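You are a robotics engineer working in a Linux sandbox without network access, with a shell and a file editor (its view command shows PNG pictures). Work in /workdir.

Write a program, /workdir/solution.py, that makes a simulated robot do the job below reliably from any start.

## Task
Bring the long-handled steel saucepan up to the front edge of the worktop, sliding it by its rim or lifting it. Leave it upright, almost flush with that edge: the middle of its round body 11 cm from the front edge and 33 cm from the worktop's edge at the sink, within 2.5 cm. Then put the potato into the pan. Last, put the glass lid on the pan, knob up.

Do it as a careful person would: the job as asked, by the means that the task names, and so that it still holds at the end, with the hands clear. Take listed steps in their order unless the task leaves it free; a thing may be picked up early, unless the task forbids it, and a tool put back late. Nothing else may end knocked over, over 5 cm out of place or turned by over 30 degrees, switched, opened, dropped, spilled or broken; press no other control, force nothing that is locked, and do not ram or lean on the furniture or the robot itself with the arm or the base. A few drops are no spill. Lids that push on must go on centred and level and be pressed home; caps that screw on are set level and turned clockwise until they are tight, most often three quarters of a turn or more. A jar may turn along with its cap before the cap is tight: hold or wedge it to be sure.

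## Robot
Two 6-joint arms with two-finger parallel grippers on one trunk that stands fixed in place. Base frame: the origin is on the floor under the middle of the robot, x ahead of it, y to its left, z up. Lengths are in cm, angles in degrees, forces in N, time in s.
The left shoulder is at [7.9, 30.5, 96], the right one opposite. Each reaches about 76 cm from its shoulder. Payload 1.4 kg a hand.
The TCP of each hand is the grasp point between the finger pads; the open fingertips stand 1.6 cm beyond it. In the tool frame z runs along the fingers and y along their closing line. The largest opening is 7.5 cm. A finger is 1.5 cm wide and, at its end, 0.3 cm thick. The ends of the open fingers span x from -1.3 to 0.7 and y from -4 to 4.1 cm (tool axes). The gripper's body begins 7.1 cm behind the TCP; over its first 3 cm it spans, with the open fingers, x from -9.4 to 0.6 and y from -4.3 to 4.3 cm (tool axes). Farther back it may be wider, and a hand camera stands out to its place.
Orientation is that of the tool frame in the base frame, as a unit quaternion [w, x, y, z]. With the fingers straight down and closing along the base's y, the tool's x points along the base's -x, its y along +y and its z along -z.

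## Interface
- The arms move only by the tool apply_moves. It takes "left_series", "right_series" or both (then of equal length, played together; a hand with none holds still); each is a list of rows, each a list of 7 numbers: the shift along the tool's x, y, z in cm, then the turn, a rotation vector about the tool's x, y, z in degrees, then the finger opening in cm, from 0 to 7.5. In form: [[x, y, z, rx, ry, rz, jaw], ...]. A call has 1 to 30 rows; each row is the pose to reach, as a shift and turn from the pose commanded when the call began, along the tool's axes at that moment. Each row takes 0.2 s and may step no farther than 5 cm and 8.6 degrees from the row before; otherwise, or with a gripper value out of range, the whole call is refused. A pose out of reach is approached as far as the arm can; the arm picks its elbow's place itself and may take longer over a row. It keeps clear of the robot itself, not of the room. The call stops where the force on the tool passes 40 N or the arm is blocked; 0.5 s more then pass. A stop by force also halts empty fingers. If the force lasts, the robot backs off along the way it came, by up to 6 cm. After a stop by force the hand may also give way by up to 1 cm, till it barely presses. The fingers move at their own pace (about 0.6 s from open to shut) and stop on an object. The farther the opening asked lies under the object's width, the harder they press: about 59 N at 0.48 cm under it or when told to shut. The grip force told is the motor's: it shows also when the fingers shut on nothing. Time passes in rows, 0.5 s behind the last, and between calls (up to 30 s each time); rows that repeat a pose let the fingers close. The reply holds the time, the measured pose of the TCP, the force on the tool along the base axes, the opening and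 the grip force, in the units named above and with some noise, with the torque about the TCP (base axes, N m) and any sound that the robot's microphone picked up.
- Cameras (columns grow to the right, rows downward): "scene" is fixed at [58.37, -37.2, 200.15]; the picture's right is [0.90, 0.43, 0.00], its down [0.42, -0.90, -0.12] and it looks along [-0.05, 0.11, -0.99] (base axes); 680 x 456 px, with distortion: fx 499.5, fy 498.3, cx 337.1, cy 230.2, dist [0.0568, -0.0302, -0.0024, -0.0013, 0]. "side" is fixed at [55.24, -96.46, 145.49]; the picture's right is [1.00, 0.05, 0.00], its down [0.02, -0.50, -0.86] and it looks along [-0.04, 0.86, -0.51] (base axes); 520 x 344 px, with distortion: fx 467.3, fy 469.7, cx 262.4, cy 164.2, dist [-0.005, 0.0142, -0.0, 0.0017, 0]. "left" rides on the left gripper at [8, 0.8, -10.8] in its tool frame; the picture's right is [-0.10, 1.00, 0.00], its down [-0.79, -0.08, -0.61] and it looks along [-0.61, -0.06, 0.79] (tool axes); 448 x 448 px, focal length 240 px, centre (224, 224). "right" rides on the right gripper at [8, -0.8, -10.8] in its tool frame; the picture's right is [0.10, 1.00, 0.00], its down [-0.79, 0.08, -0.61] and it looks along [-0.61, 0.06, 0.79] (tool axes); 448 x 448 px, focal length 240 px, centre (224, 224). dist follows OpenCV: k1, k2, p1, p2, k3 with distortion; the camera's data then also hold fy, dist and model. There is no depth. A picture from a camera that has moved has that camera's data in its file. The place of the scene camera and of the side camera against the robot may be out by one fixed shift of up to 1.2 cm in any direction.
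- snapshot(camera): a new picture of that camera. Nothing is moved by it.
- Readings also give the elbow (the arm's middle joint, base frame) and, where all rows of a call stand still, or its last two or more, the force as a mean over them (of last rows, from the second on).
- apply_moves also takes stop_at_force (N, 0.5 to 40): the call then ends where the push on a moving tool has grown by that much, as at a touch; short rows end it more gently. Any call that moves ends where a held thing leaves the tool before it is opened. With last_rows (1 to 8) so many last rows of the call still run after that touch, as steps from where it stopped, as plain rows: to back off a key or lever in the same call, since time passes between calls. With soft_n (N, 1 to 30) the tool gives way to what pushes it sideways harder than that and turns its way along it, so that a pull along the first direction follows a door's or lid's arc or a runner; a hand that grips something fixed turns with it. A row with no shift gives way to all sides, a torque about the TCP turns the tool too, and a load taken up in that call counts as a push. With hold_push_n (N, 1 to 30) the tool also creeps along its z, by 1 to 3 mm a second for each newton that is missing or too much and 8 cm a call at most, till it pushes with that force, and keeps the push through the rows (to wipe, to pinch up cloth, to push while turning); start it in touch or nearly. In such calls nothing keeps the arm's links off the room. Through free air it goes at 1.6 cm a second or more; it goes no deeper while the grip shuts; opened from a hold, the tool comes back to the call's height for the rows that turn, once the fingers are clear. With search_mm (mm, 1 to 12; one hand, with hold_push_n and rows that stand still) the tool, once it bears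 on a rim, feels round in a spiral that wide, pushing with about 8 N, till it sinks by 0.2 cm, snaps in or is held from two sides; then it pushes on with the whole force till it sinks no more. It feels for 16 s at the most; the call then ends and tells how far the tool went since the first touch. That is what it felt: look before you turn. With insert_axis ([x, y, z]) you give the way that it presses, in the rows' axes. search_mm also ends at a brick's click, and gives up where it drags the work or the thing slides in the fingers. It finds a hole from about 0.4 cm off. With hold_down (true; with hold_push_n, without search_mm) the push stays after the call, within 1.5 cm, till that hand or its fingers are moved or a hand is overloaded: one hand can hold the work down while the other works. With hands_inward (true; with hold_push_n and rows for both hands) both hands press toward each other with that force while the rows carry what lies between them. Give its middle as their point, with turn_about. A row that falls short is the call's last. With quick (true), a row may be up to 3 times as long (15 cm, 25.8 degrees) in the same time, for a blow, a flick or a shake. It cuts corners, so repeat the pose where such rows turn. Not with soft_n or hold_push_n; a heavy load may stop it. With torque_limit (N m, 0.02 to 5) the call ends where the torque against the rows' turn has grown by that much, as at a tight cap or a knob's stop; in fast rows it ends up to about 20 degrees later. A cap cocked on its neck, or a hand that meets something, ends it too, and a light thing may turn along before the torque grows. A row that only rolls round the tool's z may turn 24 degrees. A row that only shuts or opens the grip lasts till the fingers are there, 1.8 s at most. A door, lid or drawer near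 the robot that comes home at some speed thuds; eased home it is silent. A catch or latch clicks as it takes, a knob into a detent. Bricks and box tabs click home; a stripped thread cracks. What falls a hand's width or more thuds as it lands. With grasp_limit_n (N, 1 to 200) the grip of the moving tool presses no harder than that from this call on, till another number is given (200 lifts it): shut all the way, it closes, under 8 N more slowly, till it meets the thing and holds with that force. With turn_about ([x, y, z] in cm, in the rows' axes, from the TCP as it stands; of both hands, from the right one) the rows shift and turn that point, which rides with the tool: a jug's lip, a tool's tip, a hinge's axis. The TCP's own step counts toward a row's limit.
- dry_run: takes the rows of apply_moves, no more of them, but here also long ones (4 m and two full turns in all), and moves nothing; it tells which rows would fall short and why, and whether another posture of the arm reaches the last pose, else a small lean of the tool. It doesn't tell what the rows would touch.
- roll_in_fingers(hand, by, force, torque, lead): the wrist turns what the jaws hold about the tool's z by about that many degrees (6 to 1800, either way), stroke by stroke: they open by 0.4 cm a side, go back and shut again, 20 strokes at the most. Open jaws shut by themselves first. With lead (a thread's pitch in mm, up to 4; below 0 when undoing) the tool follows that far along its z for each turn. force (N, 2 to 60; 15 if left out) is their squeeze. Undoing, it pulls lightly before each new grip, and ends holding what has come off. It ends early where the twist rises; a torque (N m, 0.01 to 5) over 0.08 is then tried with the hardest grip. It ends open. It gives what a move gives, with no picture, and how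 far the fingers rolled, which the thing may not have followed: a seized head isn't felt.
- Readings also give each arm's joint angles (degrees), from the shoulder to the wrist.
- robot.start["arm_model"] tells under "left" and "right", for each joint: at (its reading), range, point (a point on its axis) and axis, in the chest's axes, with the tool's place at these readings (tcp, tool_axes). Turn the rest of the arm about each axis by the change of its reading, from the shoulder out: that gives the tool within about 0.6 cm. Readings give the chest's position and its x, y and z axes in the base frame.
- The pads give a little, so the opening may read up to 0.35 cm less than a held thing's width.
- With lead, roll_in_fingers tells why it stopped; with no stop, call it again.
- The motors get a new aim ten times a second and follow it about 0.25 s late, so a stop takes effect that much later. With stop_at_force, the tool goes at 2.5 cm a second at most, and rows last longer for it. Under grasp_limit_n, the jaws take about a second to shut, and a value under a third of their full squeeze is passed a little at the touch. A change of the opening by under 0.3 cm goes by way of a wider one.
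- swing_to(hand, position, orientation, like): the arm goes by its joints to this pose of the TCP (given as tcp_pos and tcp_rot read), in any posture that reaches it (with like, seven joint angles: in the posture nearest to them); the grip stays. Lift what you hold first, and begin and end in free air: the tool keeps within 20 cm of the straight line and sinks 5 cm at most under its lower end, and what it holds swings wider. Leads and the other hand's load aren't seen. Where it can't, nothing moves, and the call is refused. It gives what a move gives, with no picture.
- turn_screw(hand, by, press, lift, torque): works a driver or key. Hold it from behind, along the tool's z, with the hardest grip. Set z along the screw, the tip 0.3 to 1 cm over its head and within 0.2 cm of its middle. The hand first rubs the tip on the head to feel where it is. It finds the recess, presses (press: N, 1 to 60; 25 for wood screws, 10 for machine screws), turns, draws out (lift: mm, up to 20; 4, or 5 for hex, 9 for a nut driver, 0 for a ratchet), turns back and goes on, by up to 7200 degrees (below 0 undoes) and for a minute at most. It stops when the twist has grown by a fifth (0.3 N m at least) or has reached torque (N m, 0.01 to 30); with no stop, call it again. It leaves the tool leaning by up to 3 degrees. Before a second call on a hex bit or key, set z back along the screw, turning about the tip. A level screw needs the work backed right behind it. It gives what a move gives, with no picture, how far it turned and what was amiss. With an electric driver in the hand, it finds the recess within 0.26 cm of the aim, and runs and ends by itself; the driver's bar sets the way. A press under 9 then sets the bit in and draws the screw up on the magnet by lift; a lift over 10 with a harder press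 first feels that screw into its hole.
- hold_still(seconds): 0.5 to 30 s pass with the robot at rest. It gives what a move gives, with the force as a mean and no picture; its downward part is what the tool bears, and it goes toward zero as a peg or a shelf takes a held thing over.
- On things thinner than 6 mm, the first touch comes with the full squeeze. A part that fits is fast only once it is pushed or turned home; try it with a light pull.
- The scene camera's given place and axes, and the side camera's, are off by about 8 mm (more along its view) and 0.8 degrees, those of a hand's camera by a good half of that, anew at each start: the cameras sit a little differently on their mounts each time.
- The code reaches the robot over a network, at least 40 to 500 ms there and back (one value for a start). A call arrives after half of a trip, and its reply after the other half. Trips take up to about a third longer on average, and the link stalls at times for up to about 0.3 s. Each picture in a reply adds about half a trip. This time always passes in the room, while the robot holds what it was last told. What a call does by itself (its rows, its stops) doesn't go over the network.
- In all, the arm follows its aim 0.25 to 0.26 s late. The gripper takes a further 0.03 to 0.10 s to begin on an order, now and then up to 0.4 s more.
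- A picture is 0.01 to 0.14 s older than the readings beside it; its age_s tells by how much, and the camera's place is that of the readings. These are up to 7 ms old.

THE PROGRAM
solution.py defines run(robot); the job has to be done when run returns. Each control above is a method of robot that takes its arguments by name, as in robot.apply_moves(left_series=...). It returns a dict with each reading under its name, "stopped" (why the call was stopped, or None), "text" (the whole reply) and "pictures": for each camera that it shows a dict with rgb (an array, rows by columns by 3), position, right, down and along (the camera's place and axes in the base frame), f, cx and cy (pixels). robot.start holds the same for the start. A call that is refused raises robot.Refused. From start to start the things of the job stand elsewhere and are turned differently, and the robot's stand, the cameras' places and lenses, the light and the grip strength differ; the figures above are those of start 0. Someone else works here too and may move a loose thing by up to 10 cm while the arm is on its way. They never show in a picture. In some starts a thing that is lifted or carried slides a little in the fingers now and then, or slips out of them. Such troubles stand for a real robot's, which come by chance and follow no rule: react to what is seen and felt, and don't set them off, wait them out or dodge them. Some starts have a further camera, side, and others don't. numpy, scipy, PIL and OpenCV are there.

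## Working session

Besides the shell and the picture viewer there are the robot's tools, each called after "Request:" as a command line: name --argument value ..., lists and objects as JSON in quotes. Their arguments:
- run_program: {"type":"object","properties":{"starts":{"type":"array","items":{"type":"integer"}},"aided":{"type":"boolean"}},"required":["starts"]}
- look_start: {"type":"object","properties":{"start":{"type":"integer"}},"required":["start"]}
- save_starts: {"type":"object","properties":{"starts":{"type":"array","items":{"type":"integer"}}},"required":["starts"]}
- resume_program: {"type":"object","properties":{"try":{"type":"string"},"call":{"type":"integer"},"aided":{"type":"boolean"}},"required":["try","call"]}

Start 0 reads:
time: 0.0
left_tcp_pos: [29.34, 37.62, 88.43]
left_tcp_rot: [0.004, 0.004, 1.0, -0.002]
left_wrist_force: [0.3, -0.6, -0.1]
left_ft_torque: [0.0, -0.03, 0.04]
left_gripper_width: 7.49
left_grip_force: 0.0
left_joint angles: [-15.4, 7.3, 0.0, 119.1, 53.3, 89.7, -16.0]
left_elbow: [11.27, 31.09, 122.14]
right_tcp_pos: [29.22, -37.77, 88.42]
right_tcp_rot: [-0.001, -0.004, 1.0, -0.003]
right_wrist_force: [-0.8, -0.1, -1.0]
right_ft_torque: [0.03, 0.0, 0.01]
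right_gripper_width: 7.47
right_grip_force: 0.0
right_joint angles: [-15.4, 7.4, 0.0, 119.1, 53.5, 90.4, -16.0]
right_elbow: [11.15, -31.66, 122.26]
chest position: [0.01, 0.0, 95.99]
chest axes: [[1.0, 0.0, 0.0], [0.0, 1.0, 0.0], [0.0, 0.0, 1.0]]
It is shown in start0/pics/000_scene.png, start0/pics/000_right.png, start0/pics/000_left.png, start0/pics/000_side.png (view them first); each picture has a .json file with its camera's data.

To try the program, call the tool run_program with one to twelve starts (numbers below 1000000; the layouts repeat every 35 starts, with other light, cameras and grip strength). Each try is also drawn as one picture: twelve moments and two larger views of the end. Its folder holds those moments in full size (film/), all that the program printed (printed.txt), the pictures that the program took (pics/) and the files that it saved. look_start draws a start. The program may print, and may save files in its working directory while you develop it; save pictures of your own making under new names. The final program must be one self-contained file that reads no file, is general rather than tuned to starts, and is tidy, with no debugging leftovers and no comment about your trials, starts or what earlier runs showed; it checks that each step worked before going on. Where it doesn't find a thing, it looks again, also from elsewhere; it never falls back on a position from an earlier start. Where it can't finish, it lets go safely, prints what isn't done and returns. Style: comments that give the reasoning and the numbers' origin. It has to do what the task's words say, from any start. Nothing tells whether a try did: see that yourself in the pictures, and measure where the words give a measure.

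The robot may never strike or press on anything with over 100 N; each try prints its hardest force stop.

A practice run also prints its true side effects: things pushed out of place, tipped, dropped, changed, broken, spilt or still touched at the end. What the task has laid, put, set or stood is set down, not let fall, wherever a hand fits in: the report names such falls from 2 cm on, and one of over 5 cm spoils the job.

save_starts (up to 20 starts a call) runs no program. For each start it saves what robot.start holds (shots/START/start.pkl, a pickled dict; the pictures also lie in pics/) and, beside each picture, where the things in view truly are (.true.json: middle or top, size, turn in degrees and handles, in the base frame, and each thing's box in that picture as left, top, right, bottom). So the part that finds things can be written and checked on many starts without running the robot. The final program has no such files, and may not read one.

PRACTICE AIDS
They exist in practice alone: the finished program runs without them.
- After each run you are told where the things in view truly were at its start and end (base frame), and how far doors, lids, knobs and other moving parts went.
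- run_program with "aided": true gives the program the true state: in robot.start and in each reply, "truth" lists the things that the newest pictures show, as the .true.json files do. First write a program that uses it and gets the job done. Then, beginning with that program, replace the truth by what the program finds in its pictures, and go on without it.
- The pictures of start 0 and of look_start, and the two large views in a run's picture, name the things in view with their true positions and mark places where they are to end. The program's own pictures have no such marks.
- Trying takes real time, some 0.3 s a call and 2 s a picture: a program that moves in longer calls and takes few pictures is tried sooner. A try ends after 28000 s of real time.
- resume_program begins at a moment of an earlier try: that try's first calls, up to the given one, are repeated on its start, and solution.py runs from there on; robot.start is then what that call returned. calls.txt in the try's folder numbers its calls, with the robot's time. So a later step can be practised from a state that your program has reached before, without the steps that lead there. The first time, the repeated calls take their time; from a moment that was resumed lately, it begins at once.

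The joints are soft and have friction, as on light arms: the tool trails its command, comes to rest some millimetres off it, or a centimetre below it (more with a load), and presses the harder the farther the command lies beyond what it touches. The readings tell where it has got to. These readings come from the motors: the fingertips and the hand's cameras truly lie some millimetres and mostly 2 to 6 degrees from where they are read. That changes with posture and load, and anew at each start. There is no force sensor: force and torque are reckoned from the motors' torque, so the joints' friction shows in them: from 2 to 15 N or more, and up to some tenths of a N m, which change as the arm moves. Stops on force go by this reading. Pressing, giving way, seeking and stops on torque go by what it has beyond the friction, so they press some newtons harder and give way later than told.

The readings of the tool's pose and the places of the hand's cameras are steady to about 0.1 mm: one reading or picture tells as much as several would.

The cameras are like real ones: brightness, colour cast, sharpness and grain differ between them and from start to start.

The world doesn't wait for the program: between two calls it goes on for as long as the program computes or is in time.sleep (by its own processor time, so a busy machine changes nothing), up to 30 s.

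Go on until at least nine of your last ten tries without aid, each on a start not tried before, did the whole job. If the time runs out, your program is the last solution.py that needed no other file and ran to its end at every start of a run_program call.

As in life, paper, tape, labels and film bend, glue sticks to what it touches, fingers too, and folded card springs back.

```bash
cd /workdir && ls -laR . | head -50 && cat start0/pics/*.json
```

```text
.:
total 16
drwxr-xr-x  4 agent agent 4096 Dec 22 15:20 .
drwxr-xr-x 22 root  root  4096 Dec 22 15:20 ..
drwxr-xr-x  2 agent agent 4096 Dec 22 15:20 pics
drwxr-xr-x  3 agent agent 4096 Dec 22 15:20 start0

./pics:
total 8
drwxr-xr-x 2 agent agent 4096 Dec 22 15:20 .
drwxr-xr-x 4 agent agent 4096 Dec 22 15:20 ..

./start0:
total 12
drwxr-xr-x 3 agent agent 4096 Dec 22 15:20 .
drwxr-xr-x 4 agent agent 4096 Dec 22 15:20 ..
drwxr-xr-x 2 agent agent 4096 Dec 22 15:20 pics

./start0/pics:
total 1180
drwxr-xr-x 2 agent agent   4096 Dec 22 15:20 .
drwxr-xr-x 3 agent agent   4096 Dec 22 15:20 ..
-rw-r--r-- 1 agent agent    197 Jan  1  1970 000_left.json
-rw-r--r-- 1 agent agent 235846 Jan  1  1970 000_left.png
-rw-r--r-- 1 agent agent    197 Jan  1  1970 000_right.json
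-rw-r--r-- 1 agent agent 258076 Jan  1  1970 000_right.png
-rw-r--r-- 1 agent agent    272 Jan  1  1970 000_scene.json
-rw-r--r-- 1 agent agent 435794 Jan  1  1970 000_scene.png
-rw-r--r-- 1 agent agent    271 Jan  1  1970 000_side.json
-rw-r--r-- 1 agent agent 242463 Jan  1  1970 000_side.png
{"position": [21.27, 38.53, 99.04], "right": [0.1064, 0.9943, -0.0027], "down": [0.7824, -0.0821, 0.6174], "along": [0.6137, -0.0677, -0.7867], "f": 239.8, "cx": 224.0, "cy": 224.0, "age_s": 0.022}{"position": [21.27, -38.58, 99.22], "right": [-0.1066, 0.9943, -0.0069], "down": [0.7871, 0.0887, 0.6103], "along": [0.6075, 0.0596, -0.7921], "f": 239.8, "cx": 224.0, "cy": 224.0, "age_s": 0.047}{"position": [58.37, -37.2, 200.15], "right": [0.9048, 0.4259, 0.0], "down": [0.423, -0.8985, -0.1174], "along": [-0.05, 0.1062, -0.9931], "f": 499.5, "cx": 337.1, "cy": 230.2, "fy": 498.3, "dist": [0.0568, -0.0302, -0.0024, -0.0013, 0], "model": "radial", "age_s": 0.092}{"position": [55.24, -96.46, 145.49], "right": [0.9988, 0.0489, 0.0], "down": [0.0247, -0.5048, -0.8629], "along": [-0.0422, 0.8618, -0.5054], "f": 467.3, "cx": 262.4, "cy": 164.2, "fy": 469.7, "dist": [-0.005, 0.0142, -0.0, 0.0017, 0], "model": "radial", "age_s": 0.098}
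```

View /workdir/start0/pics/000_scene.png

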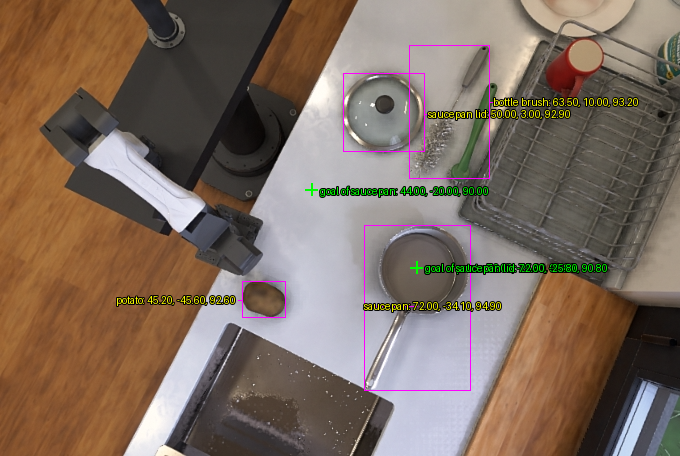

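View /workdir/start0/pics/000_right.png

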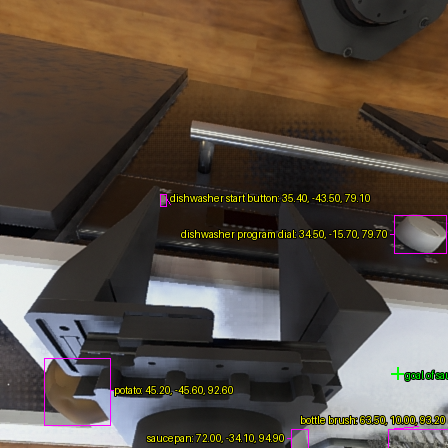

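View /workdir/start0/pics/000_left.png

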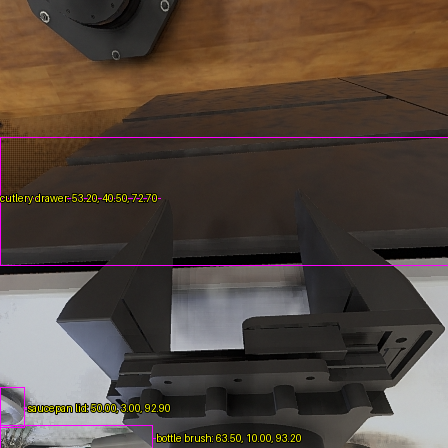

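View /workdir/start0/pics/000_side.png

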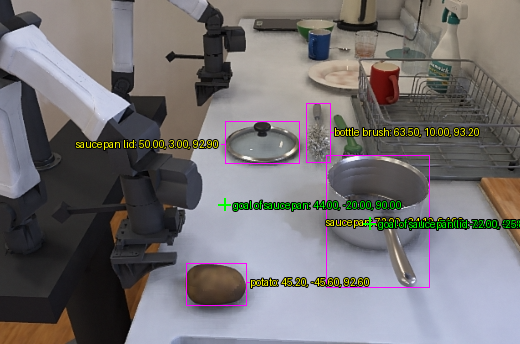

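Request:
save_starts --starts '[0,1,2,3,4,5,6,7,8,9,10,11,12,13,14,15,16,17,18,19]'

```text
shots/0: start.pkl, pics/000_scene.true.json, pics/000_right.true.json, pics/000_left.true.json, pics/000_side.true.json
shots/1: start.pkl, pics/000_scene.true.json, pics/000_right.true.json, pics/000_left.true.json, pics/000_side.true.json
shots/2: start.pkl, pics/000_scene.true.json, pics/000_right.true.json, pics/000_left.true.json, pics/000_side.true.json
shots/3: start.pkl, pics/000_scene.true.json, pics/000_right.true.json, pics/000_left.true.json, pics/000_side.true.json
shots/4: start.pkl, pics/000_scene.true.json, pics/000_right.true.json, pics/000_left.true.json, pics/000_side.true.json
shots/5: start.pkl, pics/000_scene.true.json, pics/000_right.true.json, pics/000_left.true.json, pics/000_side.true.json
shots/6: start.pkl, pics/000_scene.true.json, pics/000_right.true.json, pics/000_left.true.json, pics/000_side.true.json
shots/7: start.pkl, pics/000_scene.true.json, pics/000_right.true.json, pics/000_left.true.json, pics/000_side.true.json
shots/8: start.pkl, pics/000_scene.true.json, pics/000_right.true.json, pics/000_left.true.json, pics/000_side.true.json
shots/9: start.pkl, pics/000_scene.true.json, pics/000_right.true.json, pics/000_left.true.json, pics/000_side.true.json
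shots/10: start.pkl, pics/000_scene.true.json, pics/000_right.true.json, pics/000_left.true.json, pics/000_side.true.json
shots/11: start.pkl, pics/000_scene.true.json, pics/000_right.true.json, pics/000_left.true.json, pics/000_side.true.json
shots/12: start.pkl, pics/000_scene.true.json, pics/000_right.true.json, pics/000_left.true.json, pics/000_side.true.json
shots/13: start.pkl, pics/000_scene.true.json, pics/000_right.true.json, pics/000_left.true.json, pics/000_side.true.json
shots/14: start.pkl, pics/000_scene.true.json, pics/000_right.true.json, pics/000_left.true.json, pics/000_side.true.json
shots/15: start.pkl, pics/000_scene.true.json, pics/000_right.true.json, pics/000_left.true.json, pics/000_side.true.json
shots/16: start.pkl, pics/000_scene.true.json, pics/000_right.true.json, pics/000_left.true.json, pics/000_side.true.json
shots/17: start.pkl, pics/000_scene.true.json, pics/000_right.true.json, pics/000_left.true.json, pics/000_side.true.json
shots/18: start.pkl, pics/000_scene.true.json, pics/000_right.true.json, pics/000_left.true.json, pics/000_side.true.json
shots/19: start.pkl, pics/000_scene.true.json, pics/000_right.true.json, pics/000_left.true.json, pics/000_side.true.json
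```

```bash
cd /workdir && ls shots/0 shots/0/pics shots/1/pics; cat shots/0/pics/000_scene.true.json; echo; cat shots/0/pics/000_side.true.json; echo; python3 -c "
import pickle,numpy as np
d=pickle.load(open('shots/0/start.pkl','rb'))
for k,v in d.items():
    if k=='pictures':
        for c,p in v.items(): print(c,{a:(b if a!='rgb' else b.shape) for a,b in p.items()})
    else: print(k,v)
"; nproc; free -g; python3 -V; pip list 2>/dev/null
```

```text
shots/0:
pics
start.pkl

shots/0/pics:
000_left.json
000_left.png
000_left.true.json
000_right.json
000_right.png
000_right.true.json
000_scene.json
000_scene.png
000_scene.true.json
000_side.json
000_side.png
000_side.true.json

shots/1/pics:
000_left.json
000_left.png
000_left.true.json
000_right.json
000_right.png
000_right.true.json
000_scene.json
000_scene.png
000_scene.true.json
000_side.json
000_side.png
000_side.true.json
{"time_s": 0.0, "things": [{"name": "saucepan", "centre": [72.0, -34.1, 94.9], "size": [34.4, 17.8, 9.7], "yaw": -90.0, "tilt": 0, "foot_top_z": [90.0, 99.7], "handles": [[72.0, -45.1, 98.5]], "box": [364, 225, 470, 390]}, {"name": "long worktop", "top": [47.0, 22.0, 90.0], "size": [124.0, 25.0], "yaw": -90.0}, {"name": "potato", "centre": [45.2, -45.6, 92.6], "size": [9.1, 6.6, 5.3], "yaw": -173.0, "tilt": 0, "foot_top_z": [90.0, 95.3], "box": [242, 281, 285, 317]}, {"name": "saucepan lid", "centre": [50.0, 3.0, 92.9], "size": [18.0, 18.0, 5.8], "yaw": -90.0, "tilt": 0, "foot_top_z": [90.0, 95.8], "handles": [[50.0, 3.0, 95.2]], "box": [343, 73, 424, 151]}, {"name": "dishwasher start button", "centre": [35.4, -43.5, 79.1], "handles": [[35.2, -43.5, 79.1]], "moves": "slides", "axis": [1.0, 0.0, 0.0], "now": -0.0, "shut_open": [0.0, 0.2]}, {"name": "dishwasher program dial", "centre": [34.5, -15.7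, 79.7], "handles": [[34.2, -15.7, 79.7]], "moves": "turns", "axis": [1.0, 0.0, 0.0], "pivot": [35.6, -15.7, 79.7], "now": 0.0, "shut_open": [0.0, 240.0]}, {"name": "cutlery drawer", "centre": [53.2, 40.5, 72.7], "handles": [[34.6, 40.5, 84.4]], "moves": "slides", "axis": [-1.0, 0.0, 0.0], "now": 0.0, "shut_open": [0.0, 46.0]}, {"name": "bottle brush", "centre": [63.5, 10.0, 93.2], "size": [32.8, 5.8, 6.5], "yaw": -92.0, "tilt": 0, "foot_top_z": [90.0, 96.5], "handles": [[64.2, 21.2, 91.3]], "box": [409, 45, 489, 178]}]}
{"time_s": 0.0, "things": [{"name": "saucepan", "centre": [72.0, -34.1, 94.9], "size": [34.4, 17.8, 9.7], "yaw": -90.0, "tilt": 0, "foot_top_z": [90.0, 99.7], "handles": [[72.0, -45.1, 98.5]], "box": [326, 155, 429, 287]}, {"name": "long worktop", "top": [47.0, 22.0, 90.0], "size": [124.0, 25.0], "yaw": -90.0}, {"name": "potato", "centre": [45.2, -45.6, 92.6], "size": [9.1, 6.6, 5.3], "yaw": -173.0, "tilt": 0, "foot_top_z": [90.0, 95.3], "box": [186, 263, 246, 305]}, {"name": "saucepan lid", "centre": [50.0, 3.0, 92.9], "size": [18.0, 18.0, 5.8], "yaw": -90.0, "tilt": 0, "foot_top_z": [90.0, 95.8], "handles": [[50.0, 3.0, 95.2]], "box": [225, 121, 299, 163]}, {"name": "dishwasher start button", "centre": [35.4, -43.5, 79.1], "handles": [[35.2, -43.5, 79.1]], "moves": "slides", "axis": [1.0, 0.0, 0.0], "now": -0.0, "shut_open": [0.0, 0.2]}, {"name": "dishwasher program dial", "centre": [34.5, -15.7, 79.7], "handles": [[34.2, -15.7, 79.7]], "moves": "turns", "axis": [1.0, 0.0, 0.0], "pivot": [35.6, -15.7, 79.7], "now": 0.0, "shut_open": [0.0, 240.0]}, {"name": "cutlery drawer", "centre": [53.2, 40.5, 72.7], "handles": [[34.6, 40.5, 84.4]], "moves": "slides", "axis": [-1.0, 0.0, 0.0], "now": 0.0, "shut_open": [0.0, 46.0]}, {"name": "bottle brush", "centre":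 [63.5, 10.0, 93.2], "size": [32.8, 5.8, 6.5], "yaw": -92.0, "tilt": 0, "foot_top_z": [90.0, 96.5], "handles": [[64.2, 21.2, 91.3]], "box": [306, 103, 330, 162]}]}
stopped None
text time: 0.0
left_tcp_pos: [29.34, 37.62, 88.43]
left_tcp_rot: [0.004, 0.004, 1.0, -0.002]
left_wrist_force: [0.3, -0.6, -0.1]
left_ft_torque: [0.0, -0.03, 0.04]
left_gripper_width: 7.49
left_grip_force: 0.0
left_joint angles: [-15.4, 7.3, 0.0, 119.1, 53.3, 89.7, -16.0]
left_elbow: [11.27, 31.09, 122.14]
right_tcp_pos: [29.22, -37.77, 88.42]
right_tcp_rot: [-0.001, -0.004, 1.0, -0.003]
right_wrist_force: [-0.8, -0.1, -1.0]
right_ft_torque: [0.03, 0.0, 0.01]
right_gripper_width: 7.47
right_grip_force: 0.0
right_joint angles: [-15.4, 7.4, 0.0, 119.1, 53.5, 90.4, -16.0]
right_elbow: [11.15, -31.66, 122.26]
chest position: [0.01, 0.0, 95.99]
chest axes: [[1.0, 0.0, 0.0], [0.0, 1.0, 0.0], [0.0, 0.0, 1.0]]
time 0.0
left_tcp_pos [29.34, 37.62, 88.43]
left_tcp_rot [0.004, 0.004, 1.0, -0.002]
left_wrist_force [0.3, -0.6, -0.1]
left_ft_torque [0.0, -0.03, 0.04]
left_gripper_width 7.49
left_grip_force 0.0
left_joint angles [-15.4, 7.3, 0.0, 119.1, 53.3, 89.7, -16.0]
left_elbow [11.27, 31.09, 122.14]
right_tcp_pos [29.22, -37.77, 88.42]
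right_tcp_rot [-0.001, -0.004, 1.0, -0.003]
right_wrist_force [-0.8, -0.1, -1.0]
right_ft_torque [0.03, 0.0, 0.01]
right_gripper_width 7.47
right_grip_force 0.0
right_joint angles [-15.4, 7.4, 0.0, 119.1, 53.5, 90.4, -16.0]
right_elbow [11.15, -31.66, 122.26]
chest position [0.01, 0.0, 95.99]
chest axes [[1.0, 0.0, 0.0], [0.0, 1.0, 0.0], [0.0, 0.0, 1.0]]
scene {'position': array([ 58.37, -37.2 , 200.15]), 'right': array([0.9048, 0.4259, 0.    ]), 'down': array([ 0.423 , -0.8985, -0.1174]), 'along': array([-0.05  ,  0.1062, -0.9931]), 'f': 499.5, 'cx': 337.1, 'cy': 230.2, 'fy': 498.3, 'dist': array([ 0.0568, -0.0302, -0.0024, -0.0013,  0.    ]), 'model': 'radial', 'age_s': 0.092, 'rgb': (456, 680, 3)}
right {'position': array([ 21.27, -38.58,  99.22]), 'right': array([-0.1066,  0.9943, -0.0069]), 'down': array([0.7871, 0.0887, 0.6103]), 'along': array([ 0.6075,  0.0596, -0.7921]), 'f': 239.8, 'cx': 224.0, 'cy': 224.0, 'age_s': 0.047, 'rgb': (448, 448, 3)}
left {'position': array([21.27, 38.53, 99.04]), 'right': array([ 0.1064,  0.9943, -0.0027]), 'down': array([ 0.7824, -0.0821,  0.6174]), 'along': array([ 0.6137, -0.0677, -0.7867]), 'f': 239.8, 'cx': 224.0, 'cy': 224.0, 'age_s': 0.022, 'rgb': (448, 448, 3)}
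side {'position': array([ 55.24, -96.46, 145.49]), 'right': array([0.9988, 0.0489, 0.    ]), 'down': array([ 0.0247, -0.5048, -0.8629]), 'along': array([-0.0422,  0.8618, -0.5054]), 'f': 467.3, 'cx': 262.4, 'cy': 164.2, 'fy': 469.7, 'dist': array([-0.005 ,  0.0142, -0.    ,  0.0017,  0.    ]), 'model': 'radial', 'age_s': 0.098, 'rgb': (344, 520, 3)}
arm_model {'left': {'at': [-15.45, 7.25, 0.0, 119.12, 53.29, 89.7, -15.96], 'range': [[-148.0, 173.0], [-88.0, 118.0], [0.0, 0.0], [2.0, 175.0], [-88.0, 88.0], [2.0, 178.0], [-118.0, 118.0]], 'point': [[6.0, 30.0, -4.09], [7.93, 30.53, 0.0], [7.93, 30.53, 0.0], [11.14, 31.42, 26.19], [33.58, 37.62, 16.49], [37.43, 38.69, 9.11], [33.65, 37.62, 5.56]], 'axis': [[0.0, 0.0, -1.0], [-0.2663, 0.9639, 0.0], [0.0, 0.0, 0.0], [-0.2663, 0.9639, 0.0], [-0.2663, 0.9639, 0.0], [0.9639, 0.2663, 0.0058], [-0.007, 0.0035, 1.0]], 'slides': [False, False, False, False, False, False, False], 'tcp': [29.34, 37.62, -7.57], 'tool_axes': [[-0.9999, 0.0089, -0.007], [0.009, 1.0, -0.0034], [0.007, -0.0035, -1.0]]}, 'right': {'at': [-15.42, 7.37, 0.0, 119.07, 53.5, 90.41, -15.96], 'range': [[-148.0, 173.0], [-88.0, 118.0], [0.0, 0.0], [2.0, 175.0], [-88.0, 88.0], [2.0, 178.0], [-118.0, 118.0]], 'point': [[6.0, -30.0, -4.09], [7.93, -30.53, 0.0], [7.93, -30.53, 0.0], [11.19, -31.43, 26.18], [33.63, -37.62, 16.46], [37.44, -38.67, 9.06], [33.63, -37.65, 5.53]], 'axis': [[0.0, 0.0, 1.0], [0.2659, 0.964, 0.0], [0.0, 0.0, 0.0], [0.2659, 0.964, 0.0], [0.2659, 0.964, 0.0], [-0.964, 0.2659, -0.001], [-0.0009, -0.0072, -1.0]], 'slides': [False, False, False, False, False, False, False], 'tcp': [29.22, -37.78, -7.57], 'tool_axes': [[-1.0, -0.0094, 0.001], [-0.0094, 0.9999, -0.0072], [-0.0009, -0.0072, -1.0]]}}
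2
               total        used        free      shared  buff/cache   available
Mem:               3           0           3           0           0           3
Swap:              0           0           0
Python 3.13.15
```

Request:
save_starts --starts '[20,21,22,23,24,25,26,27,28,29,30,31,32,33,34,35,36,37,38,39]'

```text
shots/20: start.pkl, pics/000_scene.true.json, pics/000_right.true.json, pics/000_left.true.json, pics/000_side.true.json
shots/21: start.pkl, pics/000_scene.true.json, pics/000_right.true.json, pics/000_left.true.json, pics/000_side.true.json
shots/22: start.pkl, pics/000_scene.true.json, pics/000_right.true.json, pics/000_left.true.json, pics/000_side.true.json
shots/23: start.pkl, pics/000_scene.true.json, pics/000_right.true.json, pics/000_left.true.json, pics/000_side.true.json
shots/24: start.pkl, pics/000_scene.true.json, pics/000_right.true.json, pics/000_left.true.json, pics/000_side.true.json
shots/25: start.pkl, pics/000_scene.true.json, pics/000_right.true.json, pics/000_left.true.json, pics/000_side.true.json
shots/26: start.pkl, pics/000_scene.true.json, pics/000_right.true.json, pics/000_left.true.json, pics/000_side.true.json
shots/27: start.pkl, pics/000_scene.true.json, pics/000_right.true.json, pics/000_left.true.json, pics/000_side.true.json
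shots/28: start.pkl, pics/000_scene.true.json, pics/000_right.true.json, pics/000_left.true.json, pics/000_side.true.json
shots/29: start.pkl, pics/000_scene.true.json, pics/000_right.true.json, pics/000_left.true.json, pics/000_side.true.json
shots/30: start.pkl, pics/000_scene.true.json, pics/000_right.true.json, pics/000_left.true.json, pics/000_side.true.json
shots/31: start.pkl, pics/000_scene.true.json, pics/000_right.true.json, pics/000_left.true.json, pics/000_side.true.json
shots/32: start.pkl, pics/000_scene.true.json, pics/000_right.true.json, pics/000_left.true.json, pics/000_side.true.json
shots/33: start.pkl, pics/000_scene.true.json, pics/000_right.true.json, pics/000_left.true.json, pics/000_side.true.json
shots/34: start.pkl, pics/000_scene.true.json, pics/000_right.true.json, pics/000_left.true.json, pics/000_side.true.json
shots/35: start.pkl, pics/000_scene.true.json, pics/000_right.true.json, pics/000_left.true.json, pics/000_side.true.json
shots/36: start.pkl, pics/000_scene.true.json, pics/000_right.true.json, pics/000_left.true.json, pics/000_side.true.json
shots/37: start.pkl, pics/000_scene.true.json, pics/000_right.true.json, pics/000_left.true.json, pics/000_side.true.json
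shots/38: start.pkl, pics/000_scene.true.json, pics/000_right.true.json, pics/000_left.true.json, pics/000_side.true.json
shots/39: start.pkl, pics/000_scene.true.json, pics/000_right.true.json, pics/000_left.true.json, pics/000_side.true.json
```

```bash
cd /workdir && python3 -c "
import cv2,scipy,numpy,PIL;print(cv2.__version__,scipy.__version__,numpy.__version__,PIL.__version__)
import importlib
for m in ['matplotlib','sklearn','torch','skimage','numba','mujoco']:
    print(m, importlib.util.find_spec(m) is not None)
"; which gcc g++ cc
```

```text
4.12.0 1.16.1 2.3.5 12.3.0
matplotlib False
sklearn False
torch False
skimage False
numba False
mujoco Truewhich: no gcc in (/usr/local/sbin:/usr/local/bin:/usr/sbin:/usr/bin:/sbin:/bin)
which: no g++ in (/usr/local/sbin:/usr/local/bin:/usr/sbin:/usr/bin:/sbin:/bin)
which: no cc in (/usr/local/sbin:/usr/local/bin:/usr/sbin:/usr/bin:/sbin:/bin)
```

```bash
cd /workdir && mkdir -p dev && cat > dev/ov.py <<'E'
import pickle,json,numpy as np,cv2
ims=[]
for s in range(40):
    d=pickle.load(open(f'shots/{s}/start.pkl','rb'))
    t={x['name']:x for x in json.load(open(f'shots/{s}/pics/000_scene.true.json'))['things']}
    p=t.get('saucepan');l=t.get('saucepan lid');o=t.get('potato');w=t.get('long worktop');b=t.get('bottle brush')
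    print(s,'side' in d['pictures'],'pan',p['centre'],p['yaw'],p['size'],'lid',l['centre'],l['size'],'pot',o['centre'],o['size'],o['yaw'],'wt',w['top'],w['yaw'],w['size'],'br',b and b['centre'],b and b['yaw'])
    im=d['pictures']['scene']['rgb'][:,:,::-1].copy()
    cv2.putText(im,str(s),(10,30),0,1,(0,255,255),2)
    ims.append(im)
print({i.shape for i in ims})
for k in range(0,40,9):
    g=ims[k:k+9]; g=[cv2.resize(i,(680,456)) for i in g]
    while len(g)<9:g.append(g[0]*0)
    cv2.imwrite(f'dev/ov{k//9}.png',np.vstack([np.hstack(g[i:i+3]) for i in (0,3,6)]))
for s in range(40):
    d=pickle.load(open(f'shots/{s}/start.pkl','rb'))
    c=d['pictures']['scene'];e=d['pictures'].get('side')
    print(s,c['position'],c['along'],c['right'],c['f'],c['rgb'].shape,'|',e['position'],e['along'],e['f'], d['right_tcp_pos'],d['chest position'])
E
python3 dev/ov.py
```

```text
0 True pan [72.0, -34.1, 94.9] -90.0 [34.4, 17.8, 9.7] lid [50.0, 3.0, 92.9] [18.0, 18.0, 5.8] pot [45.2, -45.6, 92.6] [9.1, 6.6, 5.3] -173.0 wt [47.0, 22.0, 90.0] -90.0 [124.0, 25.0] br [63.5, 10.0, 93.2] -92.0
1 True pan [65.5, -24.2, 94.9] -90.0 [34.4, 17.8, 9.7] lid [50.0, 13.0, 92.9] [18.0, 18.0, 5.8] pot [49.9, -34.0, 92.6] [9.1, 6.6, 5.3] 178.0 wt [47.0, 32.0, 90.0] -90.0 [124.0, 25.0] br [63.5, 20.0, 93.2] -92.0
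2 True pan [64.9, -2.2, 94.9] -90.0 [34.4, 17.8, 9.7] lid [43.5, 34.5, 92.9] [18.0, 18.0, 5.8] pot [42.6, -9.5, 92.6] [9.1, 6.6, 5.3] -14.0 wt [42.0, 57.0, 90.0] -90.0 [124.0, 25.0] br [58.5, 45.0, 93.2] -92.0
3 True pan [71.5, -26.6, 94.9] -90.0 [34.4, 17.8, 9.7] lid [53.7, 21.6, 92.9] [18.0, 18.0, 5.8] pot [47.0, -38.9, 92.6] [9.1, 6.6, 5.3] 122.0 wt [52.0, 32.0, 90.0] -90.0 [124.0, 25.0] br [68.5, 20.0, 93.2] -92.0
4 True pan [67.5, -11.0, 94.9] -90.0 [34.4, 17.8, 9.7] lid [50.0, 23.0, 92.9] [18.0, 18.0, 5.8] pot [51.5, -27.4, 92.6] [9.1, 6.6, 5.3] 60.0 wt [47.0, 42.0, 90.0] -90.0 [124.0, 25.0] br [63.5, 30.0, 93.2] -92.0
5 True pan [68.1, -18.5, 94.9] -90.0 [34.4, 17.8, 9.7] lid [48.3, 28.2, 92.9] [18.0, 18.0, 5.8] pot [40.5, -27.1, 92.6] [9.1, 6.6, 5.3] -18.0 wt [47.0, 42.0, 90.0] -90.0 [124.0, 25.0] br [63.5, 30.0, 93.2] -92.0
6 True pan [70.1, -25.8, 94.9] -90.0 [34.4, 17.8, 9.7] lid [50.0, 8.0, 92.9] [18.0, 18.0, 5.8] pot [45.1, -39.8, 92.6] [9.1, 6.6, 5.3] 168.0 wt [47.0, 27.0, 90.0] -90.0 [124.0, 25.0] br [63.5, 15.0, 93.2] -92.0
7 True pan [69.5, -24.7, 94.9] -90.0 [34.4, 17.8, 9.7] lid [49.3, 8.4, 92.9] [18.0, 18.0, 5.8] pot [54.5, -30.6, 92.6] [9.1, 6.6, 5.3] 101.0 wt [47.0, 37.0, 90.0] -90.0 [124.0, 25.0] br [63.5, 25.0, 93.2] -92.0
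8 True pan [72.8, -14.6, 94.9] -90.0 [34.4, 17.8, 9.7] lid [55.0, 28.0, 92.9] [18.0, 18.0, 5.8] pot [52.9, -21.7, 92.6] [9.1, 6.6, 5.3] 175.0 wt [52.0, 47.0, 90.0] -90.0 [124.0, 25.0] br [68.5, 35.0, 93.2] -92.0
9 True pan [66.9, -21.3, 94.9] -90.0 [34.4, 17.8, 9.7] lid [49.7, 27.9, 92.9] [18.0, 18.0, 5.8] pot [42.3, -29.9, 92.6] [9.1, 6.6, 5.3] 87.0 wt [47.0, 42.0, 90.0] -90.0 [124.0, 25.0] br [63.5, 30.0, 93.2] -92.0
10 True pan [66.7, -25.5, 94.9] -90.0 [34.4, 17.8, 9.7] lid [45.0, 8.0, 92.9] [18.0, 18.0, 5.8] pot [46.2, -41.8, 92.6] [9.1, 6.6, 5.3] -70.0 wt [42.0, 27.0, 90.0] -90.0 [124.0, 25.0] br [58.5, 15.0, 93.2] -92.0
11 True pan [68.3, -19.5, 94.9] -90.0 [34.4, 17.8, 9.7] lid [52.9, 23.4, 92.9] [18.0, 18.0, 5.8] pot [49.1, -28.7, 92.6] [9.1, 6.6, 5.3] -78.0 wt [52.0, 37.0, 90.0] -90.0 [124.0, 25.0] br [68.5, 25.0, 93.2] -92.0
12 True pan [66.6, -26.7, 94.9] -90.0 [34.4, 17.8, 9.7] lid [49.3, 11.7, 92.9] [18.0, 18.0, 5.8] pot [47.3, -37.0, 92.6] [9.1, 6.6, 5.3] -124.0 wt [47.0, 32.0, 90.0] -90.0 [124.0, 25.0] br [63.5, 20.0, 93.2] -92.0
13 True pan [67.3, -15.0, 94.9] -90.0 [34.4, 17.8, 9.7] lid [48.6, 14.1, 92.9] [18.0, 18.0, 5.8] pot [50.2, -26.8, 92.6] [9.1, 6.6, 5.3] -62.0 wt [47.0, 42.0, 90.0] -90.0 [124.0, 25.0] br [63.5, 30.0, 93.2] -92.0
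14 True pan [65.6, 9.3, 94.9] -90.0 [34.4, 17.8, 9.7] lid [45.0, 48.0, 92.9] [18.0, 18.0, 5.8] pot [48.0, -1.0, 92.6] [9.1, 6.6, 5.3] 171.0 wt [42.0, 67.0, 90.0] -90.0 [124.0, 25.0] br [58.5, 55.0, 93.2] -92.0
15 True pan [66.7, -33.2, 94.9] -90.0 [34.4, 17.8, 9.7] lid [48.1, 6.9, 92.9] [18.0, 18.0, 5.8] pot [39.1, -47.7, 92.6] [9.1, 6.6, 5.3] 107.0 wt [47.0, 22.0, 90.0] -90.0 [124.0, 25.0] br [63.5, 10.0, 93.2] -92.0
16 True pan [68.1, -20.4, 94.9] -90.0 [34.4, 17.8, 9.7] lid [49.5, 20.3, 92.9] [18.0, 18.0, 5.8] pot [43.7, -24.5, 92.6] [9.1, 6.6, 5.3] -166.0 wt [47.0, 42.0, 90.0] -90.0 [124.0, 25.0] br [63.5, 30.0, 93.2] -92.0
17 True pan [66.6, -20.7, 94.9] -90.0 [34.4, 17.8, 9.7] lid [50.0, 18.0, 92.9] [18.0, 18.0, 5.8] pot [39.6, -30.3, 92.6] [9.1, 6.6, 5.3] 98.0 wt [47.0, 37.0, 90.0] -90.0 [124.0, 25.0] br [63.5, 25.0, 93.2] -92.0
18 True pan [73.3, -28.8, 94.9] -90.0 [34.4, 17.8, 9.7] lid [53.9, 4.4, 92.9] [18.0, 18.0, 5.8] pot [51.9, -36.8, 92.6] [9.1, 6.6, 5.3] -178.0 wt [52.0, 27.0, 90.0] -90.0 [124.0, 25.0] br [68.5, 15.0, 93.2] -92.0
19 True pan [67.5, -15.8, 94.9] -90.0 [34.4, 17.8, 9.7] lid [48.7, 22.7, 92.9] [18.0, 18.0, 5.8] pot [51.5, -25.7, 92.6] [9.1, 6.6, 5.3] -140.0 wt [47.0, 42.0, 90.0] -90.0 [124.0, 25.0] br [63.5, 30.0, 93.2] -92.0
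20 True pan [67.9, -18.3, 94.9] -90.0 [34.4, 17.8, 9.7] lid [48.2, 23.7, 92.9] [18.0, 18.0, 5.8] pot [47.5, -26.3, 92.6] [9.1, 6.6, 5.3] 64.0 wt [47.0, 42.0, 90.0] -90.0 [124.0, 25.0] br [63.5, 30.0, 93.2] -92.0
21 True pan [68.9, -11.8, 94.9] -90.0 [34.4, 17.8, 9.7] lid [53.0, 22.7, 92.9] [18.0, 18.0, 5.8] pot [49.4, -22.6, 92.6] [9.1, 6.6, 5.3] 178.0 wt [52.0, 47.0, 90.0] -90.0 [124.0, 25.0] br [68.5, 35.0, 93.2] -92.0
22 True pan [68.9, -26.6, 94.9] -90.0 [34.4, 17.8, 9.7] lid [48.5, 3.2, 92.9] [18.0, 18.0, 5.8] pot [52.8, -43.4, 92.6] [9.1, 6.6, 5.3] 2.0 wt [47.0, 27.0, 90.0] -90.0 [124.0, 25.0] br [63.5, 15.0, 93.2] -92.0
23 True pan [68.7, -34.3, 94.9] -90.0 [34.4, 17.8, 9.7] lid [49.0, 5.4, 92.9] [18.0, 18.0, 5.8] pot [38.7, -46.9, 92.6] [9.1, 6.6, 5.3] -125.0 wt [47.0, 22.0, 90.0] -90.0 [124.0, 25.0] br [63.5, 10.0, 93.2] -92.0
24 True pan [66.5, -27.1, 94.9] -90.0 [34.4, 17.8, 9.7] lid [45.0, 8.0, 92.9] [18.0, 18.0, 5.8] pot [47.2, -42.9, 92.6] [9.1, 6.6, 5.3] -139.0 wt [42.0, 27.0, 90.0] -90.0 [124.0, 25.0] br [58.5, 15.0, 93.2] -92.0
25 True pan [62.8, -25.2, 94.9] -90.0 [34.4, 17.8, 9.7] lid [48.3, 10.0, 92.9] [18.0, 18.0, 5.8] pot [44.8, -44.0, 92.6] [9.1, 6.6, 5.3] -179.0 wt [47.0, 27.0, 90.0] -90.0 [124.0, 25.0] br [63.5, 15.0, 93.2] -92.0
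26 True pan [70.7, -34.4, 94.9] -90.0 [34.4, 17.8, 9.7] lid [50.0, 8.0, 92.9] [18.0, 18.0, 5.8] pot [52.6, -43.9, 92.6] [9.1, 6.6, 5.3] -116.0 wt [47.0, 27.0, 90.0] -90.0 [124.0, 25.0] br [63.5, 15.0, 93.2] -92.0
27 True pan [64.7, 5.1, 94.9] -90.0 [34.4, 17.8, 9.7] lid [44.0, 44.0, 92.9] [18.0, 18.0, 5.8] pot [41.0, -14.7, 92.6] [9.1, 6.6, 5.3] -14.0 wt [42.0, 57.0, 90.0] -90.0 [124.0, 25.0] br [58.5, 45.0, 93.2] -92.0Traceback (most recent call last):
  File "/workdir/dev/ov.py", line 7, in <module>
    print(s,'side' in d['pictures'],'pan',p['centre'],p['yaw'],p['size'],'lid',l['centre'],l['size'],'pot',o['centre'],o['size'],o['yaw'],'wt',w['top'],w['yaw'],w['size'],'br',b and b['centre'],b and b['yaw'])
                                                                                                                                               ~^^^^^^^
TypeError: 'NoneType' object is not subscriptable
```

```bash
cd /workdir && cat > dev/common.py <<'E'
import pickle,json,numpy as np,cv2,glob
def load(s):
    d=pickle.load(open(f'/workdir/shots/{s}/start.pkl','rb'))
    t={}
    for f in glob.glob(f'/workdir/shots/{s}/pics/*.true.json'):
        for x in json.load(open(f))['things']:
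            if 'scene' in f or x['name'] not in t: t[x['name']]=x
    return d,t
E
cat > dev/ov.py <<'E'
from common import *
ims=[]
for s in range(40):
    d,t=load(s)
    p=t.get('saucepan');l=t.get('saucepan lid');o=t.get('potato');w=t.get('long worktop');b=t.get('bottle brush')
    W=np.array(w['top'])
    r=lambda v:np.round(np.array(v)-W+[14,75,0],1)[:2]
    print(s,'side' in d['pictures'],'goal',W[:2]+[-3,-42],'| pan',r(p['centre'])+[0,8.3],p['yaw'],'lid',r(l['centre']),'pot',r(o['centre']),o['yaw'],'br',b and r(b['centre']),[k for k in t if k not in('saucepan','saucepan lid','potato','long worktop','bottle brush')])
    im=d['pictures']['scene']['rgb'][:,:,::-1].copy()
    cv2.putText(im,str(s),(10,30),0,1,(0,255,255),2)
    ims.append(im)
print({i.shape for i in ims})
for k in range(0,40,9):
    g=ims[k:k+9]; g=[cv2.resize(i,(680,456)) for i in g]
    while len(g)<9:g.append(g[0]*0)
    cv2.imwrite(f'dev/ov{k//9}.png',np.vstack([np.hstack(g[i:i+3]) for i in (0,3,6)]))
for s in range(40):
    d,t=load(s)
    c=d['pictures']['scene'];e=d['pictures'].get('side')
    print(s,c['position'],c['along'],c['right'],c['f'],'|',e and (e['position'],e['along'],e['f']), d['right_tcp_pos'],d['chest position'])
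E
python3 dev/ov.py
```

```text
0 True goal [ 44. -20.] | pan [39.  27.2] -90.0 lid [17. 56.] pot [12.2  7.4] -173.0 br [30.5 63. ] ['dishwasher start button', 'dishwasher program dial', 'cutlery drawer']
1 True goal [ 44. -10.] | pan [32.5 27.1] -90.0 lid [17. 56.] pot [16.9  9. ] 178.0 br [30.5 63. ] ['dishwasher start button', 'cutlery drawer']
2 True goal [39. 15.] | pan [36.9 24.1] -90.0 lid [15.5 52.5] pot [14.6  8.5] -14.0 br [30.5 63. ] ['colander tray', 'dishwasher power button', 'dishwasher program dial', 'waste cover', 'dish brush']
3 True goal [ 49. -10.] | pan [33.5 24.7] -90.0 lid [15.7 64.6] pot [9.  4.1] 122.0 br [30.5 63. ] ['dishwasher start button', 'dishwasher program dial', 'dishwasher power button', 'cutlery drawer']
4 True goal [44.  0.] | pan [34.5 30.3] -90.0 lid [17. 56.] pot [18.5  5.6] 60.0 br [30.5 63. ] ['dishwasher start button', 'dishwasher program dial', 'cutlery drawer', 'dish brush']
5 True goal [44.  0.] | pan [35.1 22.8] -90.0 lid [15.3 61.2] pot [7.5 5.9] -18.0 br [30.5 63. ] ['dishwasher start button', 'cutlery drawer', 'dish brush']
6 True goal [ 44. -15.] | pan [37.1 30.5] -90.0 lid [17. 56.] pot [12.1  8.2] 168.0 br [30.5 63. ] ['dishwasher start button', 'cutlery drawer']
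7 True goal [44. -5.] | pan [36.5 21.6] -90.0 lid [16.3 46.4] pot [21.5  7.4] 101.0 br [30.5 63. ] ['dishwasher start button', 'cutlery drawer']
8 True goal [49.  5.] | pan [34.8 21.7] -90.0 lid [17. 56.] pot [14.9  6.3] 175.0 br [30.5 63. ] ['dishwasher power button', 'dishwasher program dial']
9 True goal [44.  0.] | pan [33.9 20. ] -90.0 lid [16.7 60.9] pot [9.3 3.1] 87.0 br [30.5 63. ] ['dishwasher start button', 'cutlery drawer', 'dish brush']
10 True goal [ 39. -15.] | pan [38.7 30.8] -90.0 lid [17. 56.] pot [18.2  6.2] -70.0 br [30.5 63. ] ['dishwasher start button', 'cutlery drawer', 'dish brush', 'dishwasher program dial']
11 True goal [49. -5.] | pan [30.3 26.8] -90.0 lid [14.9 61.4] pot [11.1  9.3] -78.0 br [30.5 63. ] ['dishwasher start button', 'dishwasher power button', 'cutlery drawer']
12 True goal [ 44. -10.] | pan [33.6 24.6] -90.0 lid [16.3 54.7] pot [14.3  6. ] -124.0 br [30.5 63. ] ['dishwasher start button', 'cutlery drawer', 'dishwasher program dial']
13 True goal [44.  0.] | pan [34.3 26.3] -90.0 lid [15.6 47.1] pot [17.2  6.2] -62.0 br [30.5 63. ] ['dishwasher start button', 'cutlery drawer', 'dish brush']
14 True goal [39. 25.] | pan [37.6 25.6] -90.0 lid [17. 56.] pot [20.  7.] 171.0 br [30.5 63. ] ['colander tray', 'dishwasher power button', 'dishwasher program dial', 'waste cover', 'dish brush']
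15 True goal [ 44. -20.] | pan [33.7 28.1] -90.0 lid [15.1 59.9] pot [6.1 5.3] 107.0 br [30.5 63. ] ['dishwasher start button', 'cutlery drawer', 'dishwasher program dial']
16 True goal [44.  0.] | pan [35.1 20.9] -90.0 lid [16.5 53.3] pot [10.7  8.5] -166.0 br [30.5 63. ] ['dishwasher start button', 'dishwasher program dial', 'cutlery drawer', 'dish brush']
17 True goal [44. -5.] | pan [33.6 25.6] -90.0 lid [17. 56.] pot [6.6 7.7] 98.0 br [30.5 63. ] ['dishwasher start button', 'dishwasher power button', 'dishwasher program dial', 'dish brush']
18 True goal [ 49. -15.] | pan [35.3 27.5] -90.0 lid [15.9 52.4] pot [13.9 11.2] -178.0 br [30.5 63. ] ['dishwasher program dial', 'dishwasher power button', 'cutlery drawer']
19 True goal [44.  0.] | pan [34.5 25.5] -90.0 lid [15.7 55.7] pot [18.5  7.3] -140.0 br [30.5 63. ] ['dishwasher start button', 'cutlery drawer', 'dish brush']
20 True goal [44.  0.] | pan [34.9 23. ] -90.0 lid [15.2 56.7] pot [14.5  6.7] 64.0 br [30.5 63. ] ['dishwasher start button', 'dishwasher program dial', 'cutlery drawer', 'dish brush']
21 True goal [49.  5.] | pan [30.9 24.5] -90.0 lid [15.  50.7] pot [11.4  5.4] 178.0 br [30.5 63. ] ['dishwasher power button', 'dishwasher program dial']
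22 True goal [ 44. -15.] | pan [35.9 29.7] -90.0 lid [15.5 51.2] pot [19.8  4.6] 2.0 br [30.5 63. ] ['dishwasher start button', 'dishwasher program dial', 'cutlery drawer']
23 True goal [ 44. -20.] | pan [35.7 27. ] -90.0 lid [16.  58.4] pot [5.7 6.1] -125.0 br [30.5 63. ] ['dishwasher start button', 'dishwasher program dial', 'cutlery drawer', 'dishwasher power button']
24 True goal [ 39. -15.] | pan [38.5 29.2] -90.0 lid [17. 56.] pot [19.2  5.1] -139.0 br [30.5 63. ] ['dishwasher start button', 'cutlery drawer', 'dish brush', 'dishwasher program dial']
25 True goal [ 44. -15.] | pan [29.8 31.1] -90.0 lid [15.3 58. ] pot [11.8  4. ] -179.0 br [30.5 63. ] ['dishwasher start button', 'dishwasher program dial', 'cutlery drawer']
26 True goal [ 44. -15.] | pan [37.7 21.9] -90.0 lid [17. 56.] pot [19.6  4.1] -116.0 br [30.5 63. ] ['dishwasher start button', 'dishwasher program dial', 'cutlery drawer']
27 True goal [39. 15.] | pan [36.7 31.4] -90.0 lid [16. 62.] pot [13.   3.3] -14.0 br [30.5 63. ] ['colander tray', 'dishwasher power button', 'dishwasher program dial', 'waste cover', 'dish brush']Traceback (most recent call last):
  File "/workdir/dev/ov.py", line 6, in <module>
    W=np.array(w['top'])
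               ~^^^^^^^
TypeError: 'NoneType' object is not subscriptable
```

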